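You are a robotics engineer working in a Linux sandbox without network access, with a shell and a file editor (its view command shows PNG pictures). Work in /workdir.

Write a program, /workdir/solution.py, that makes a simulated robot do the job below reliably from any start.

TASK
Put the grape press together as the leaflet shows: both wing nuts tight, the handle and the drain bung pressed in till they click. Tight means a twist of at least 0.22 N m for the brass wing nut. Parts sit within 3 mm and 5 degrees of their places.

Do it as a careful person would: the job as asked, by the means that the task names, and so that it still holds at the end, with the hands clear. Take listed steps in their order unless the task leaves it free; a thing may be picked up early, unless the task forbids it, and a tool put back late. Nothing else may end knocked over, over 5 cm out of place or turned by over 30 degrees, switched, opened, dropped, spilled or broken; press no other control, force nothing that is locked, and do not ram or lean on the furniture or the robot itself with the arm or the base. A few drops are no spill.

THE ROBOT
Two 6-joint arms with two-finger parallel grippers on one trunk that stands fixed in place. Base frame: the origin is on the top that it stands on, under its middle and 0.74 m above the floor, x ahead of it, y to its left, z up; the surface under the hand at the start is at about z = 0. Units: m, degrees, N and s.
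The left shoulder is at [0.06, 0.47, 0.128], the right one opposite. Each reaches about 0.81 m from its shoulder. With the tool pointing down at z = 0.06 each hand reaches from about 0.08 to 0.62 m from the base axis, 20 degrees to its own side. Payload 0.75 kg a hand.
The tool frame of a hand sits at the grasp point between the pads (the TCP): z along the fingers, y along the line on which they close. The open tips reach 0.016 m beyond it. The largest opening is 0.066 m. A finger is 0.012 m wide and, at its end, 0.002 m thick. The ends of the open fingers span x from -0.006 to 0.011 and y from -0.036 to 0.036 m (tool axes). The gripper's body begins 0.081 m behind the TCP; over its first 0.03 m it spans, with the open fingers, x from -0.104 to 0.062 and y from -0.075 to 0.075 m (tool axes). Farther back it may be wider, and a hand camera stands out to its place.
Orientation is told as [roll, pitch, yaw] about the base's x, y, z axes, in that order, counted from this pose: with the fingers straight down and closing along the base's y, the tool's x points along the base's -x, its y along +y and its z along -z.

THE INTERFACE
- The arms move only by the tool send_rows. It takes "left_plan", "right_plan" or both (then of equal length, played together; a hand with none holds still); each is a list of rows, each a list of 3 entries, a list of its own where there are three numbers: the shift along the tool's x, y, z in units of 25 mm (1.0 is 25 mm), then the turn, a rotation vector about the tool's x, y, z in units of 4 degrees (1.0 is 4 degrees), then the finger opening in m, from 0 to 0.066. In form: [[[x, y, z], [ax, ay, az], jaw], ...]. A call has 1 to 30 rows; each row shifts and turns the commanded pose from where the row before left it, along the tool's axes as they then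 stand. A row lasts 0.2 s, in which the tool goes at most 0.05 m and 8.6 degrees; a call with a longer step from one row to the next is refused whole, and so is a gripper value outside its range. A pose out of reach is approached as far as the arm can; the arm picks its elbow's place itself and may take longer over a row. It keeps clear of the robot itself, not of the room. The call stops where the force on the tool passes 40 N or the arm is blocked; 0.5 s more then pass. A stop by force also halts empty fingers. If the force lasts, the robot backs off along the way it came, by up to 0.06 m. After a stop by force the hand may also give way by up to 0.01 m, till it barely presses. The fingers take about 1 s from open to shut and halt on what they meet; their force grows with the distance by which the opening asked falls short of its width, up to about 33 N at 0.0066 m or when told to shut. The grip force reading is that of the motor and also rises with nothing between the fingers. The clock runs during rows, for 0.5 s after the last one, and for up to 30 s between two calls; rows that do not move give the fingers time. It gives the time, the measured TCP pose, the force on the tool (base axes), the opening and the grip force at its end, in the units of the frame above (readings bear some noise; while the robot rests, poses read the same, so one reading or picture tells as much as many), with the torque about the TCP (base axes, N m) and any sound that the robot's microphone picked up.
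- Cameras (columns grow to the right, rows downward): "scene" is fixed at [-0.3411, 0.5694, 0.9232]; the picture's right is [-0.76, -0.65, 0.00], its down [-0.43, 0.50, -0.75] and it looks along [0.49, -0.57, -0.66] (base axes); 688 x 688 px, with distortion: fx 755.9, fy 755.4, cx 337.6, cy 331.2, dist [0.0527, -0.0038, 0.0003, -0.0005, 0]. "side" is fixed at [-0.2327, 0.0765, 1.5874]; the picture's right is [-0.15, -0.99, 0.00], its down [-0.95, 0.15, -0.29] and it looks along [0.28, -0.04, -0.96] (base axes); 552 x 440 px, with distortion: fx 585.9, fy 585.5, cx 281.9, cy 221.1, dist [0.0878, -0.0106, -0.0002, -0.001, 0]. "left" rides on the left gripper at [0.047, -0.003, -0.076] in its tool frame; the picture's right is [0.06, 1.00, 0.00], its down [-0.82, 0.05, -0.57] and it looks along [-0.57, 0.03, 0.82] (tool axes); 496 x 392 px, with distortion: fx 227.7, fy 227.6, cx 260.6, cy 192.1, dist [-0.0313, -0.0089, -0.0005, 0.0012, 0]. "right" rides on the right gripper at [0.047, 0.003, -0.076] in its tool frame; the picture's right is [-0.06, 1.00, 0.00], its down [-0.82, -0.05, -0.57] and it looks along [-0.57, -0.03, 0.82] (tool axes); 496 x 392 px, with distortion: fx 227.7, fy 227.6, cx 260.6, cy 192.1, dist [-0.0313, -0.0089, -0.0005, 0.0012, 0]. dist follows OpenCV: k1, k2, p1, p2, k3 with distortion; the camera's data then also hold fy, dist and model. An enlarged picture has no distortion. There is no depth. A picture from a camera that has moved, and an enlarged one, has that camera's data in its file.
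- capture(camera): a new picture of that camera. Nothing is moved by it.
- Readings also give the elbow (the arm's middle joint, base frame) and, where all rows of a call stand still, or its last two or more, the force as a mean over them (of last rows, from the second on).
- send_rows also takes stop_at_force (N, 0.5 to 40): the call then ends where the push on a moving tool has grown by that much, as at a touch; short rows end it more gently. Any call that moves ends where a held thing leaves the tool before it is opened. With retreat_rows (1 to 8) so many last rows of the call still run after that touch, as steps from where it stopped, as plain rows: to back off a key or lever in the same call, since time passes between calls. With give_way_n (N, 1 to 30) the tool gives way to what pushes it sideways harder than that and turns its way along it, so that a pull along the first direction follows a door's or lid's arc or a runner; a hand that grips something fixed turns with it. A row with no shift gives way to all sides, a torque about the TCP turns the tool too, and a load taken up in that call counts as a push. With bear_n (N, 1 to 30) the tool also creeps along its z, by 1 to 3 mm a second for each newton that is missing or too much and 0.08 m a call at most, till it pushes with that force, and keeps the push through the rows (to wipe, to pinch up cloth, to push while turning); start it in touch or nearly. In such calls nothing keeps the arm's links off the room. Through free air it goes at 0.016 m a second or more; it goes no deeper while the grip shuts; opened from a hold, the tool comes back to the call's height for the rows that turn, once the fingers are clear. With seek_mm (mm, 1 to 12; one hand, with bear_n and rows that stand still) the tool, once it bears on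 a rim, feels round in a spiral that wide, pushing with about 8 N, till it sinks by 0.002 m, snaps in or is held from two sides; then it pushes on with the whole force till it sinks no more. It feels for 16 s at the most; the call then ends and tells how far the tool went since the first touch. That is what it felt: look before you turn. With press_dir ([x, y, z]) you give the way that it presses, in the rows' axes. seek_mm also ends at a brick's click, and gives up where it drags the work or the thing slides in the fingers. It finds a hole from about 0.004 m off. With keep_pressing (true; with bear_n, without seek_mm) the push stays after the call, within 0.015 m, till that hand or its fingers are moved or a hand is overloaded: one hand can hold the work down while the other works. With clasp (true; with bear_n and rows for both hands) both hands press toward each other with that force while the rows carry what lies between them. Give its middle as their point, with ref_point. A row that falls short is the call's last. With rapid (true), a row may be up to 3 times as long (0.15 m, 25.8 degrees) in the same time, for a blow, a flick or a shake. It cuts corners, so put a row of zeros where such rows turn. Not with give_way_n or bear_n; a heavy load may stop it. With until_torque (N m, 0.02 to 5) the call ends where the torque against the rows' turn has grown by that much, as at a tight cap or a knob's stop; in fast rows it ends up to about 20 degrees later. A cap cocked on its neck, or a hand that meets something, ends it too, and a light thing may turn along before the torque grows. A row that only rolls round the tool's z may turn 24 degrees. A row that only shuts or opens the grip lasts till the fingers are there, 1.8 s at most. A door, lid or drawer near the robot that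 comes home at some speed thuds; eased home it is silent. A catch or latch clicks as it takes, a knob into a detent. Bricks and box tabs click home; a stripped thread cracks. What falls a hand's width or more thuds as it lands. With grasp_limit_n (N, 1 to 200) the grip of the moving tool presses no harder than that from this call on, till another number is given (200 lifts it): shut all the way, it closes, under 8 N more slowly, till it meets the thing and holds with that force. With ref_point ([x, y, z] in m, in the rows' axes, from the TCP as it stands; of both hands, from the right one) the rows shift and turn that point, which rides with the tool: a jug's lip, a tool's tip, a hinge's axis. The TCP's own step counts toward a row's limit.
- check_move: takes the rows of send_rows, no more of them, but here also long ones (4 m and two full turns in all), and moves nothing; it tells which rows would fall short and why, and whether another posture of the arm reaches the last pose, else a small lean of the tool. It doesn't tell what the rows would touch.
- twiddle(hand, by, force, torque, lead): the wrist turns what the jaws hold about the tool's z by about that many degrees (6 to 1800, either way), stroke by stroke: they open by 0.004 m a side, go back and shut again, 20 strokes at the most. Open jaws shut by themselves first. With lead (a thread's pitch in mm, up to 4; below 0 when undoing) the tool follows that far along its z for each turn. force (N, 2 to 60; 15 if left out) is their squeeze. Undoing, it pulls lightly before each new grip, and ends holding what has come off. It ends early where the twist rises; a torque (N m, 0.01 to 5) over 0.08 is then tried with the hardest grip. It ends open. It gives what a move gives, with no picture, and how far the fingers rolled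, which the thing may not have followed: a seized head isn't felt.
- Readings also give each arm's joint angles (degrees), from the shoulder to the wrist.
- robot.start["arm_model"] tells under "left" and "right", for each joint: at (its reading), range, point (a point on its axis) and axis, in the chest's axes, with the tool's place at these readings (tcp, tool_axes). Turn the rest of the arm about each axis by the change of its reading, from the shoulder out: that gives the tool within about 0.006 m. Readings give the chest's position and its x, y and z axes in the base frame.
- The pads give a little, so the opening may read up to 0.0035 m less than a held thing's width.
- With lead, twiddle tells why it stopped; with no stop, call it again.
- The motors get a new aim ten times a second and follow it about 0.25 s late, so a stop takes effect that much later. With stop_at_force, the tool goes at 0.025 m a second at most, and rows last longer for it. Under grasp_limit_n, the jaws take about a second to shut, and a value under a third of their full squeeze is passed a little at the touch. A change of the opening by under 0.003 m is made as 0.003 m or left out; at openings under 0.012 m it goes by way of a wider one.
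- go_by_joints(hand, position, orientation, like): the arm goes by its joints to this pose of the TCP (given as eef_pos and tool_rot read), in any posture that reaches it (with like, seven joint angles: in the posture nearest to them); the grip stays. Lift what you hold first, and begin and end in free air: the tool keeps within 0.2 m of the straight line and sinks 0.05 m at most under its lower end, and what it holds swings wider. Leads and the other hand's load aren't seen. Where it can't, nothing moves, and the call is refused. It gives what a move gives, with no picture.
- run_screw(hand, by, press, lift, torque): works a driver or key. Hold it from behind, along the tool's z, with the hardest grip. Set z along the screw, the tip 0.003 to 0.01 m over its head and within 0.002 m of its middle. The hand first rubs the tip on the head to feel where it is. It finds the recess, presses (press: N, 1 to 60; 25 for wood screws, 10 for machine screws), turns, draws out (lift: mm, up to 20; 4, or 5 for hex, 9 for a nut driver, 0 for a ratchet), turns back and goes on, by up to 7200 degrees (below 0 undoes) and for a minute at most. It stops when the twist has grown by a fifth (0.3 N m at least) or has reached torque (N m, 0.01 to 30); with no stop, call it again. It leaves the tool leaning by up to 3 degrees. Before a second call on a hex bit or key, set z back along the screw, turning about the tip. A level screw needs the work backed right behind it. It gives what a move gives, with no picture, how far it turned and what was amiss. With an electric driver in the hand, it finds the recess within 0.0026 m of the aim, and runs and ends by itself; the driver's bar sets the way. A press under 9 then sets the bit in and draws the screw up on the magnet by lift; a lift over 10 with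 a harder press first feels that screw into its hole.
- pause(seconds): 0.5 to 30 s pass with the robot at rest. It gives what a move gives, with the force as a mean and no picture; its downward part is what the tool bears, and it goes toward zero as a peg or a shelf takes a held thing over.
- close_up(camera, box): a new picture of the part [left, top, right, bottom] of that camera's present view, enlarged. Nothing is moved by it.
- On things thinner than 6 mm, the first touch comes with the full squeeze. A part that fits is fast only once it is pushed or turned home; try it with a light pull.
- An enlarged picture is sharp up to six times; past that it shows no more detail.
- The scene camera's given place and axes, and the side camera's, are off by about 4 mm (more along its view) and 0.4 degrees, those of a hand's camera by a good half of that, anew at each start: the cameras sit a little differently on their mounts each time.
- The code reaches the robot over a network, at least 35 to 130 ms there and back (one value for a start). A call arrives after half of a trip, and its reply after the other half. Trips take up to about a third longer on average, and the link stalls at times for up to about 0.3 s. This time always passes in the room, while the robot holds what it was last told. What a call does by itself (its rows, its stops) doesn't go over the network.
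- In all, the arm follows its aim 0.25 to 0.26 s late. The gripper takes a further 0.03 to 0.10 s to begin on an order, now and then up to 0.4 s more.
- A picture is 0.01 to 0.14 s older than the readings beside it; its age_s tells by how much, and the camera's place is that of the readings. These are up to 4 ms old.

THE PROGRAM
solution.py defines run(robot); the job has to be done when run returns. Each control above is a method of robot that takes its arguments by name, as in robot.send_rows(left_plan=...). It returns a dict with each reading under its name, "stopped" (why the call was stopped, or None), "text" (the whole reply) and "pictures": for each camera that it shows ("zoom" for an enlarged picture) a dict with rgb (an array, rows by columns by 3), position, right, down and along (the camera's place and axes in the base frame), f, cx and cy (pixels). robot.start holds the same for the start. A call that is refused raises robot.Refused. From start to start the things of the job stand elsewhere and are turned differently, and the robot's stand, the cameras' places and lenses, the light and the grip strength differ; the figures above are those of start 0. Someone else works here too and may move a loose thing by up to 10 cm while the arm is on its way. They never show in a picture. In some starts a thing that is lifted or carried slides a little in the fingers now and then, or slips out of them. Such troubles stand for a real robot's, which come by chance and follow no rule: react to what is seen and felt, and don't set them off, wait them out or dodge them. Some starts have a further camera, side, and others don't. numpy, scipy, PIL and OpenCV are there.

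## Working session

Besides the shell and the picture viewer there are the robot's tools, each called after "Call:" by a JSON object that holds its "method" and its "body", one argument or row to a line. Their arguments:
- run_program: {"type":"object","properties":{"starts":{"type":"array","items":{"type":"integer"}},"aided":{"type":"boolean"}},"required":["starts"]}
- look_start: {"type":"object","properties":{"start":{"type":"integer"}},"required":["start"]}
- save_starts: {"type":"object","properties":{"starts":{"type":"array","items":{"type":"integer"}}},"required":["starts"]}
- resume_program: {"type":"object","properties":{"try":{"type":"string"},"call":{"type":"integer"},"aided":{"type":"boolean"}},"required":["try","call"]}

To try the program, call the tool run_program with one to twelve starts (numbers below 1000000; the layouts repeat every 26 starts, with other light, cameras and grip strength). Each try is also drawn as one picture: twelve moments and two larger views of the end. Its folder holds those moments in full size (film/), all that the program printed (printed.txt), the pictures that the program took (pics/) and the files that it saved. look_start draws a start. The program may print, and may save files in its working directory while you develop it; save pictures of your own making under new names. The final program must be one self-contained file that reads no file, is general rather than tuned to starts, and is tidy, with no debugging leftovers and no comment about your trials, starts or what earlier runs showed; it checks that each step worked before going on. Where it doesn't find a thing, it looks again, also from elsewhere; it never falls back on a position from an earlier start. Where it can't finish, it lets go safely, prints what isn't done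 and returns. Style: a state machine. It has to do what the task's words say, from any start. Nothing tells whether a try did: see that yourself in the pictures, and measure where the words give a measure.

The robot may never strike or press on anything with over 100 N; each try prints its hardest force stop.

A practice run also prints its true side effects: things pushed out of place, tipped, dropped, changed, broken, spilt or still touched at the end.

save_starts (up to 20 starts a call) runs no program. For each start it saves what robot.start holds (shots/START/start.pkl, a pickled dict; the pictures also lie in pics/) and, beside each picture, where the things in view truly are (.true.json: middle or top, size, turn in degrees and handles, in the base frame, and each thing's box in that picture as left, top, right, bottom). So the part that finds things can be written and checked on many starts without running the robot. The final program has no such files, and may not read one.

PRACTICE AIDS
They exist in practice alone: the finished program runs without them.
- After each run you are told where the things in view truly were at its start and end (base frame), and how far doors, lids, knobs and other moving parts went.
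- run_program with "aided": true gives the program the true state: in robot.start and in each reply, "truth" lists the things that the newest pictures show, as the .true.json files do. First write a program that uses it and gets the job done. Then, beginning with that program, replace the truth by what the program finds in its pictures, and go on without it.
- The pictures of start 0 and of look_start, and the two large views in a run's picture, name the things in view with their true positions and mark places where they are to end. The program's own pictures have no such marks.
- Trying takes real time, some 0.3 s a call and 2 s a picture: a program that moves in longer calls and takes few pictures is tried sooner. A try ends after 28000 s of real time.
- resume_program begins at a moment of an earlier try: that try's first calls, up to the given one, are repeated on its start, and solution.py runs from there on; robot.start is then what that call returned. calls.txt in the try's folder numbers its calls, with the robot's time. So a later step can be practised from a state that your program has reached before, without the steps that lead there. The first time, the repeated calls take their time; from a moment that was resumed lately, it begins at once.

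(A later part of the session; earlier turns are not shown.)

```bash
cd /workdir; cat > sb <<'EOF'
#!/bin/bash
# sb RUN n_before [max] [width]: context of setbacks
grep -v '^  ' /workdir/runs/$1/log.txt | sed -e 's/ sd \[[^]]*\]//' -e 's/np.float64//g' | grep -B${2:-4} -m${3:-3} SETBACK | cut -c1-${4:-170}
EOF
chmod +x sb; ./sb 036_start26 6 2 230; echo; ./sb 036_start27 5 6
```

```text
68 138 == relay beam right grip 5 5.21 [ 0.38  0.07 -0.  ] [ 0.52 -0.36  0.  ]
70 155 refit beam [1.5 4.3 -0.1|1.1 0.0 -0.1] 0.63 635
72 159 at [0.5 -0.2 0.0|-0.1 -0.1 -0.2] q [ 50.05  42.6   66.52  40.37  48.29 -69.37]
73 161 shut [0.1 -0.0 0.2|-0.0 -0.1 -0.0] 33.40 32.70
75 162 hold beam [1.6 0.7 -4.8|-0.6 1.3 0.6] 0.51 165 w 33.40
76 167 !! send_rows stopped in row 16 (right hand): the force on the tool passed its limit at 40 N (the readings are from after the stop); the command [] [88.0, 65.0] 
76 167 SETBACK put_down stave 1 stopped in row 16 (right hand): the force on the tool passed ['go', 'travel', 'follow']
79 167 snap held right [0.37 0.06 0.07] w 33.40
80 170 !! send_rows stopped in row 8 (right hand): the force on the tool passed its limit at 40 N (the readings are from after the stop); the commande [] [88.0, 61.5] 
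80 170 SETBACK recover stave 1 stopped in row 8 (right hand): the force on the tool passed  ['back_off', 'follow', 'track']

489 918 refit wing nut [-0.0 0.1 -0.5|-0.6 -1.0 -1.6] 0.65 671
489 918 nut [-0.7 0.1 4.8|-0.3 -0.5 -0.0]
493 927 rolled 179 twist 0.05 [ 3.1 -5.4  1. ] w 39.50 q3 72.48
496 930 refit wing nut [0.2 0.1 -0.6|-0.6 -1.0 -0.4] 0.64 675
496 930 nut [-0.5 0.1 4.2|-0.3 -0.5 -0.0]
496 930 SETBACK screw left wing nut the left wing nut does not get tight []
--
663 1217 tight 0.39 [-1.6 -0.6 0.6|0.5 -0.1 -0.0]
664 1219 share [('l', 0, 99)]
664 1219 == relay handle left grip 9 0.24 [0.37 0.52 0.01] [0.37 0.51 0.  ]
667 1229 refit handle [2.7 0.8 -0.9|-0.8 -1.2 -0.2] 0.58 393
669 1234 at [-7.3 -0.4 0.3|-0.5 -0.3 0.7] q [ -6.34  -2.94 140.    27.23  30.27  20.64]
672 1238 SETBACK take handle the hand does not get to the handle ['grasp']
--
749 1378 seated [-1.3 -1.5 -1.8|-0.3 -0.1 0.0] high -1.52 True
749 1378 share [('r', 0, (0.6))]
749 1378 == bung right grip 5 0.58 [ 0.45 -0.41  0.01] [ 0.2  -0.    0.01]
752 1389 refit bung [-0.6 -2.8 0.6|0.1 -0.2 -1.7] 0.75 275
754 1393 at [7.2 4.4 4.0|0.5 -0.6 1.2] q [ 21.8    7.35 129.33 -43.41  29.83 -97.11]
757 1398 SETBACK take bung the hand does not get to the bung ['grasp']
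761 1401 snap recover right [ 0.41 -0.39  0.06] w 41.60
761 1401 share [('r', 0, (1.2))]
761 1401 == bung right grip 3 1.18 [ 0.45 -0.42  0.01] [ 0.2  -0.    0.01]
763 1404 refit bung [0.9 1.9 -0.1|-0.1 -0.1 -0.4] 0.79 306
765 1408 at [5.0 2.3 2.6|0.2 -0.9 0.9] q [ 30.19  10.4  137.54 -87.68  36.45 -46.61]
768 1413 SETBACK take bung the hand does not get to the bung ['grasp']
--
772 1416 == bung right grip 4 1.77 [ 0.45 -0.41  0.01] [ 0.2  -0.    0.01]
774 1418 refit bung [0.1 -0.3 0.4|0.0 -0.0 0.1] 0.78 300
776 1422 at [1.9 2.2 0.1|-0.3 0.1 0.3] q [ 25.92   8.23 133.16 -63.    31.17 -74.23]
780 1428 shut [-0.1 0.3 -0.4|-0.1 0.2 0.4] 16.60 32.80
783 1439 !! send_rows stopped in row 10 (right hand): the force on the tool passed its limit at 49 N (the readings are from after the stop); the command [] [89.6, 108.7] 
783 1439 SETBACK insert bung stopped in row 10 (right hand): the force on the tool passed ['travel', 'follow', 'track']
786 1440 snap held right [0.36 0.   0.24] w 16.60
787 1442 SETBACK set_aside bung no place for the bung []
```

```bash
cd /workdir; ls; wc -l src/*; nproc; free -g
```

```text
__pycache__
build.py
core.py
dev.py
dims.py
ed.py
hooks.py
kin0.py
lg
mv.py
pics
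py
runs
sb
shots
solution.py
src
start0
tmp
tools_m.py
x_1.py
x_10.py
x_11.py
x_12.py
x_13.py
x_14.py
x_15.py
x_16.py
x_2.py
x_3.py
x_4.py
x_5.py
x_6.py
x_7.py
x_8.py
x_9.py
x_all.py
x_steps.py
x_survey.py
   117 src/a_geom.py
   145 src/b_mesh.py
   230 src/c_parts.py
   329 src/d_vision.py
   320 src/e_arm.py
   123 src/f_space.py
   184 src/g_find.py
   144 src/h_cell.py
   166 src/i_plan.py
   194 src/j_hands.py
   372 src/k_job.py
  2324 total
2
               total        used        free      shared  buff/cache   available
Mem:               3           0           3           0           0           3
Swap:              0           0           0
```

```bash
cd /workdir; cat src/k_job.py
```

```text
# ---------------------------------------------------------------- the state machine

SEATS = SLOTS + [HOOP_SEAT, TOP_SEAT, FOLLOWER_SEAT, BEAM_SEAT] + NUT_SEATS + [HANDLE_SEAT, BUNG_SEAT]
SEARCH_STEPS = [(0, 0), (0, 0)] + [(r * math.cos(2.4 * k), r * math.sin(2.4 * k)) for k, r in enumerate(np.linspace(1.2, 3, 10))]
TIGHT = 0.22        # N m
PATIENCE = 12       # setbacks at one seat


class Job(Hands):
    """Each state is a method that returns the next state."""

    def __init__(self, robot):
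        super().__init__(robot)
        self.state, self.seat, self.plan, self.finished = "look", None, None, []
        self.setbacks = self.pressings = 0

    def step(self):
        try:
            self.state = getattr(self, self.state)()
        except (Setback, Stopped, self.robot.Refused) as trouble:
            print(f"Setback in {self.state}: {trouble}"[:70])
            LOG('SETBACK', self.state, self.seat and self.seat.name, str(trouble)[:60], [f.name for f in traceback.extract_tb(trouble.__traceback__)][2:5])  #D
            self.setbacks += 1
            self.state = "done" if self.state == "stop" else "stop" if self.setbacks > PATIENCE else "recover"

    def open_seats(self):
        return [seat for seat in SEATS if seat not in self.finished]

    @property
    def part(self):
        """The part that is at the present seat."""
        return next((thing for thing in self.things if thing.seat is self.seat), None)

    def seated_pose(self, part):
        """The pose that a part has when it is home, turned as near as may be to the one it has."""
        T = self.base.T @ part.seat.T
        if part.kind is NUT or not part.kind.turns:
            return T @ flat_pose(0, 0, yaw_of(inverse(T) @ part.T))
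        return min(part.kind.alike(T), key=lambda T: norm(offset(T, part.T)[3:]))

    def look(self):
        self.rise()
        self.go_high(self.arms[1], self.home(self.arms[1]))
        self.survey(SURVEY_SPOTS)
        for arm in self.arms:
            arm.white = np.median([picture.white for picture in self.pictures if picture.arm is arm], 0)
        self.find_base()
        for arm in self.arms:
            self.calibrate(arm)
            self.go_high(arm, self.home(arm))
        self.find_things()
        LOG('found', [(t.kind.name, t.centre.round(3).tolist()) for t in self.things if t.kind is not STAVE])  #D
        return "choose"

    def choose(self):
        seats = self.open_seats()
        if not seats:
            return "stop"
        if self.lost:
            return "search"
        self.seat, self.plan = seats[0], None
        if self.part:
            return "reach_nut" if self.seat.kind is NUT else "press"
        if not self.loose(self.seat.kind):
            raise Setback(f"no {self.seat.kind.name} was found")
        for seat in seats:
            for thing in self.loose(seat.kind) if seat.kind is not self.seat.kind else ():
                if self.crowds(thing) if seat is BEAM_SEAT else self.will_be_shut_in(thing):
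                    self.plan, _ = self.relay(thing, self.leaves(seat, self.solids(thing)), 0.025)
                    if self.plan:
                        return "take"
        self.plan, leaves = self.share_out([seat for seat in seats if seat.kind is self.seat.kind])
        if self.plan.cost > 6:
            first, cost = self.relay(self.plan.thing, leaves)
            if first and cost + 2 < self.plan.cost:
                self.plan = first
        if self.plan.cost >= NEVER:
            raise Setback(f"no way to fit the {self.seat.name}")
        return "take"

    def take(self):
        plan = self.plan
        LOG('==', self.seat.name if plan.rest is None else 'relay ' + plan.thing.kind.name, plan.arm.hand, 'grip', plan.thing.kind.grips.index(plan.grip), plan.cost, plan.take.T[:3, 3], plan.leave.T[:3, 3])  #D
        plan.thing.failures.update({(plan.arm, plan.grip): 1.0, plan.arm: 0.5})
        self.grasp(plan.arm, plan.thing, plan.grip, plan.take)
        return "insert" if plan.rest is None else "put_down"

    def put_down(self):
        arm, stop = self.plan.arm, self.plan.leave
        self.see_hold(arm)
        self.go(arm, self.posture_for(arm, raised(stop.T, LIFT), stop.lifted))
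        self.see_hold(arm)
        self.bring(arm, raised(stop.T, 5 * MM), 0.3)
        left = self.bring(arm, raised(stop.T, -4 * MM), 0.12, learn=False)
        LOG('down', left * 1e3)  #D
        self.let_go(arm, self.plan.grip.opening)
        self.plan.thing.T = self.plan.rest
        self.plan.thing.failures.clear()
        return "choose"

    def insert(self):
        arm, stop, seat = self.plan.arm, self.plan.leave, self.seat
        in_base = inverse(self.base.T) @ stop.T
        path = self.route(arm, stop.lifted)
        path = path[:self.open_view(arm, path) + 1]
        arm.clicked, self.pressings = False, 0
        for aside in SEARCH_STEPS:
            self.travel(arm, path)
            self.see_hold(arm)
            self.go(arm, self.posture_for(arm, raised(stop.T, seat.lift), stop.lifted))
            goal = self.see_press(arm) @ in_base
            goal = pose(goal[:3, 3], stop.T[:3, :3])
            if self.lower(arm, seat, goal, np.r_[aside, 0] * MM):
                return "start_thread" if seat.kind is NUT else "release"
            self.bring(arm, raised(goal, seat.lift), 0.3, learn=False)
            path = self.route(arm, path[-1])
        raise Setback(f"the {seat.name} does not go in")

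    def lower(self, arm, seat, goal, aside):
        """Lowers the held part past each height at which it may catch; tells whether it got all the way down."""
        points = place(self.hold, seat.kind.balls[:, :3])
        err = lambda: f6(offset(goal, arm.tool @ self.hold))  #D
        arm.settle(raised(shifted(goal, aside), seat.gates[0] + 3 * MM) @ inverse(self.hold), points, 0.6 * MM)
        LOG('over', err())  #D
        for gate in seat.gates:
            if gate is not seat.gates[0]:
                self.bring(arm, raised(goal, gate + 3 * MM), 0.25, learn=False)
                LOG('above %.0f' % (gate * 1e3), err())  #D
            if not self.pass_gate(arm, seat, shifted(raised(goal, gate), aside)):
                return False
        if seat.slide:
            return True
        left = self.bring(arm, raised(goal, -3 * MM), 0.2, learn=False) - 3 * MM
        LOG('down', err())  #D
        return left < 4 * MM or seat.clicks

    def pass_gate(self, arm, seat, gate):
        """Works the held part down past the pose `gate`, swaying it where it catches."""
        err = lambda: f6(offset(gate, arm.tool @ self.hold))  #D
        self.bring(arm, raised(gate, -(5 if seat.kind is STAVE else 4) * MM), 0.12, learn=False)
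        LOG('gate', err())  #D
        for burst in range(4):
            if seat.kind is not STAVE:
                self.see_hold(arm)
            height = self.height_over(arm, gate)
            if -3 * MM < height < -1.2 * MM:
                height = self.bring(arm, raised(gate, -7 * MM), 0.12, learn=False) - 6 * MM
                LOG('more', err())  #D
            if height < -3 * MM or seat.kind is STAVE or burst == 3:
                return height < -3 * MM
            arm.push = -UP * 3, self.hold[:3, 3]
            with contextlib.suppress(Stopped):
                arm.sway_to(raised(gate, -1 * MM) @ inverse(self.hold), self.hold[:3, 3], 4.5 * MM,
                            1.5 * DEG * bool(seat.kind.turns))
            arm.push = None
            LOG('sway', err())  #D

    def release(self):
        part = self.held
        self.let_go(self.arm, self.plan.grip.release)
        part.seat = self.seat
        if not self.seat.clicks:
            part.T = self.seated_pose(part)
        return "check"

    def check(self):
        """Looks whether the part is home, and has it pressed down if it stands too high."""
        arm, part = self.arm, self.part
        self.refit(arm, part, 1.5, 1.5)
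        home, points = self.seated_pose(part), part.kind.balls[:, :3]
        high = (place(part.T, points) - place(home, points))[:, 2].max()
        LOG('seated', f6(offset(home, part.T)), 'high', high * 1e3, arm.clicked)  #D
        if high > 2.8 * MM and self.pressings < 3 or self.seat.clicks and not arm.clicked and self.pressings < 3:
            return "press"
        if high > 2.8 * MM and not arm.clicked:
            part.seat = None
            raise Setback(f"the {self.seat.name} stands too high")
        part.T = home
        return self.finish()

    def finish(self):
        self.finished.append(self.seat)
        self.setbacks = 0
        return "choose"

    def press(self):
        """Presses the part down with the shut fingertips, where it stands highest."""
        part = self.part
        home, solids, tip = self.seated_pose(part), self.solids(part), TIP * MM
        sink = inverse(part.T) @ home

        def way(arm, grip):
            rises = [(T, (place(T @ grip.T, tip) - place(part.T @ sink @ inverse(part.T) @ T @ grip.T, tip))[2])
                     for T in part.kind.alike(part.T)]
            poses = [T for T, rise in rises if rise > max(rise for _, rise in rises) - 1 * MM]
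            return best_stop(arm, grip, poses, LIFT, solids, 0.0, grip.cost), arm, grip
        stop, arm, grip = min((way(arm, grip) for arm in self.arms for grip in part.kind.presses), key=lambda way: way[0].cost)
        if stop.cost >= NEVER:
            part.seat = None
            raise Setback(f"no way to press the {part.kind.name}")
        LOG('press', arm.hand, part.kind.presses.index(grip), stop.cost, stop.at / DEG)  #D
        arm.clicked = self.arm.clicked
        self.move(arm, stop.lifted, 0.04)
        before = part.T
        self.refit(arm, part, 1.5, 2)
        arm.set_jaw(0)
        tool = stop.T @ grip.T
        tool = shifted(tool, place(part.T @ inverse(before) @ tool, tip) - place(tool, tip))
        arm.settle(raised(tool, 4 * MM), tip[None])
        self.line(arm, raised(tool, -1 * MM), 0.12, learn=False)
        q = arm.solve(tool, arm.q)
        forces = (range(6, 34, 3), (9, 18, 27, 36), (10, 25, 44))[min(self.pressings, 2)] if self.seat.clicks else (4, 8, 12)
        self.pressings += 1
        with contextlib.suppress(Stopped):
            for force in forces:
                arm.push = -UP * force, tip
                arm.track(np.array([q, q]), learn=False, relax=False, sinking=True)
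                LOG(force, (place(arm.tool, tip) - place(tool, tip)) * 1e3, arm.force)  #D
                if arm.clicked:
                    break
        arm.push = None
        self.line(arm, raised(tool, LIFT), learn=False)
        arm.set_jaw(0.04)
        self.refit(arm, part, 1.5, 2, depth=4)
        return "check"

    # wing nuts

    def start_thread(self):
        arm, nut = self.arm, self.held
        arm.push = -UP * 2, self.hold[:3, 3]
        arm.follow([arm.q, arm.q], learn=False)
        arm.push = None
        axis, before = place(arm.tool, self.hold[:3, 3]), arm.q[5]
        arm.roll(STROKE, 10 * DEG)
        self.let_go(arm, 0.054, 0)
        nut.seat, nut.T = self.seat, flat_pose(*axis[:2], yaw_of(nut.T), axis[2])
        arm.roll(before - arm.q[5], 20 * DEG)
        return "screw"

    def over_nut(self, arm, nut):
        """The posture in which a stroke begins: upright, or leaning a little where the arm is stretched."""
        T = flat_pose(*nut.T[:2, 3], yaw_of(nut.T), nut.T[2, 3])
        pinch, outward = place(T, Z * 13 * MM), unit((T[:3, 3] - arm.shoulder) * (1, 1, 0))
        for lean in range(5):
            leaning = pose(pinch, turn(np.cross(outward, UP) * lean * DEG)) @ pose(-pinch)
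            found = [q for alike in NUT.alike(T) for q in arm.postures(leaning @ alike @ NUT.grips[0].T) if q[4] > 0]
            if found and (found[0][2] > 50 * DEG or lean == 4):
                return min(found, key=lambda q: q[5])
        raise Setback("the wing nut is out of reach")

    def reach_nut(self):
        nut = self.part
        arm = min(self.arms, key=lambda arm: abs(norm(nut.T[:2, 3] - arm.shoulder[:2]) - 0.4))
        q = self.over_nut(arm, nut)
        self.move(arm, arm.solve(arm.forward(q) @ pose(-Z * NUT_BACK_OFF * 1.5), q), 0.054)
        return "screw"

    def screw(self):
        arm, nut = self.arm, self.part
        friction, heights = [], []
        for _ in range(24):
            self.refit(arm, nut, 1.5, 1.0)
            heights.append(nut.T[2, 3] - self.seated_pose(nut)[2, 3])
            LOG('nut', f6(offset(self.seated_pose(nut), nut.T)))  #D
            if len(heights) > 5 and heights[-1] > heights[-6] - 1 * MM:
                break
            q = self.over_nut(arm, nut)
            arm.follow([arm.q, q], 0.6)
            arm.settle(arm.forward(q), tolerance=0.8 * MM, tries=1)
            arm.set_jaw(0)
            before = arm.q[5]
            stopped = arm.roll(min(STROKE, JOINT_MAX[5] - arm.reading[5]), 10 * DEG, until_torque=0.15)
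            LOG('rolled %.0f' % ((arm.q[5] - before) / DEG), 'twist', arm.twist, arm.force, 'w', arm.width * 1e3, 'q3', arm.q[2] / DEG)  #D
            twist = self.tighten(arm) - np.median(friction or [0.1]) if stopped else 0.0
            friction += [] if stopped else [arm.twist]
            nut.T = spun(nut.T, nut.T[:3, 3], before - arm.q[5])
            arm.set_jaw(0.054)
            if twist > TIGHT + 0.04:
                self.refit(arm, nut, 1.5, 1.0)
                LOG('tight', twist, f6(offset(self.seated_pose(nut), nut.T)))  #D
                if nut.T[2, 3] - self.seated_pose(nut)[2, 3] < 2.5 * MM:
                    nut.T = self.seated_pose(nut)
                    self.line(arm, arm.tool @ pose(-Z * NUT_BACK_OFF), 0.4)
                    return self.finish()
            arm.roll(before - arm.q[5], 20 * DEG)
        raise Setback(f"the {self.seat.name} does not get tight")

    def tighten(self, arm):
        """Turns on in small steps while the twist grows, and tells the most that it came to."""
        twists = [-1.0]
        for _ in range(9):
            arm.roll(2 * DEG, 1 * DEG)
            twists.append(arm.twist)
            if twists[-1] > 2 * TIGHT or TIGHT < twists[-1] < max(twists[:-1]) + 0.01:
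                break
        LOG('twists', np.array(twists[1:]), arm.width * 1e3)  #D
        return max(twists)

    # setbacks

    def recover(self):
        """Gets the hand clear, and sorts out what it holds."""
        arm = self.arm
        arm.push = None
        if self.calibration is None:
            return "look"
        if self.held:
            arm.set_jaw(0)
            SNAP(self, 'held')  #D
            if arm.width < 2 * MM:
                self.lose(self.held, arm.tool[:3, 3])
        if self.held:
            self.back_off(arm, UP)
            return "set_aside"
        arm.set_jaw(max(arm.jaw, arm.width + 8 * MM))
        self.back_off(arm, -arm.tool[:3, 2])
        SNAP(self, 'recover')  #D
        return "choose"

    def set_aside(self):
        """Finds the held part a free place on the bench."""
        arm, thing, grip = self.arm, self.held, self.plan.grip
        spots = sorted(self.spots(thing, 0.025), key=lambda spot: norm(spot[0][:2, 3] - arm.shoulder[:2] - (0.28, -0.1 * arm.side)))
        for T, _ in spots[:60]:
            stop = best_stop(arm, grip, thing.kind.alike(T @ thing.kind.set_down), LIFT, self.solids(thing), grip.opening)
            if stop.cost < 3:
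                self.plan = Transfer(arm, thing, grip, stop, stop)
                self.plan.rest = T
                return "put_down"
        raise Setback(f"no place for the {thing.kind.name}")

    def search(self):
        """Looks for a lost thing around where it was last seen, then all over the bench."""
        thing, near = self.lost[0]
        for arm in self.arms:
            self.move(arm, self.home(arm), OPEN)
        rounds = [(SURVEY_SPOTS, BENCH)]
        if near is not None:
            rounds.insert(0, ([near[:2] + 0.09 * d[:2] for d in around(4)], (near[:2] - 0.2, near[:2] + 0.2)))
        for targets, area in rounds:
            self.survey(np.add(targets, np.random.uniform(-0.03, 0.03, np.shape(targets))))
            KEEP(self, thing, near)  #D
            survey = Survey([self.view(picture) for picture in self.pictures], area)
            for other in self.things:
                survey.explain(other.kind.mesh, other.T)
            score, T = survey.find(thing.kind)
            LOG('search', thing.kind.name, score, None if T is None else (place(T, thing.kind.centre), T[:3, 2]), 'near', near)  #D
            if score > 0.36:
                thing.T, self.pictures = T, []
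                self.things.append(thing)
                self.lost.pop(0)
                return "choose"
        self.pictures = []
        self.setbacks += 4
        raise Setback(f"the {thing.kind.name} is not to be found")

    def stop(self):
        for arm in self.arms[::-1] if self.arm is self.arms[1] else self.arms:
            self.arm = arm
            self.go(arm, self.home(arm), OPEN)
        for seat in self.open_seats():
            print("Not done:", seat.name)
        return "done"


def run(robot):
    job = Job(robot)
    while job.state != "done":
        job.step()
```

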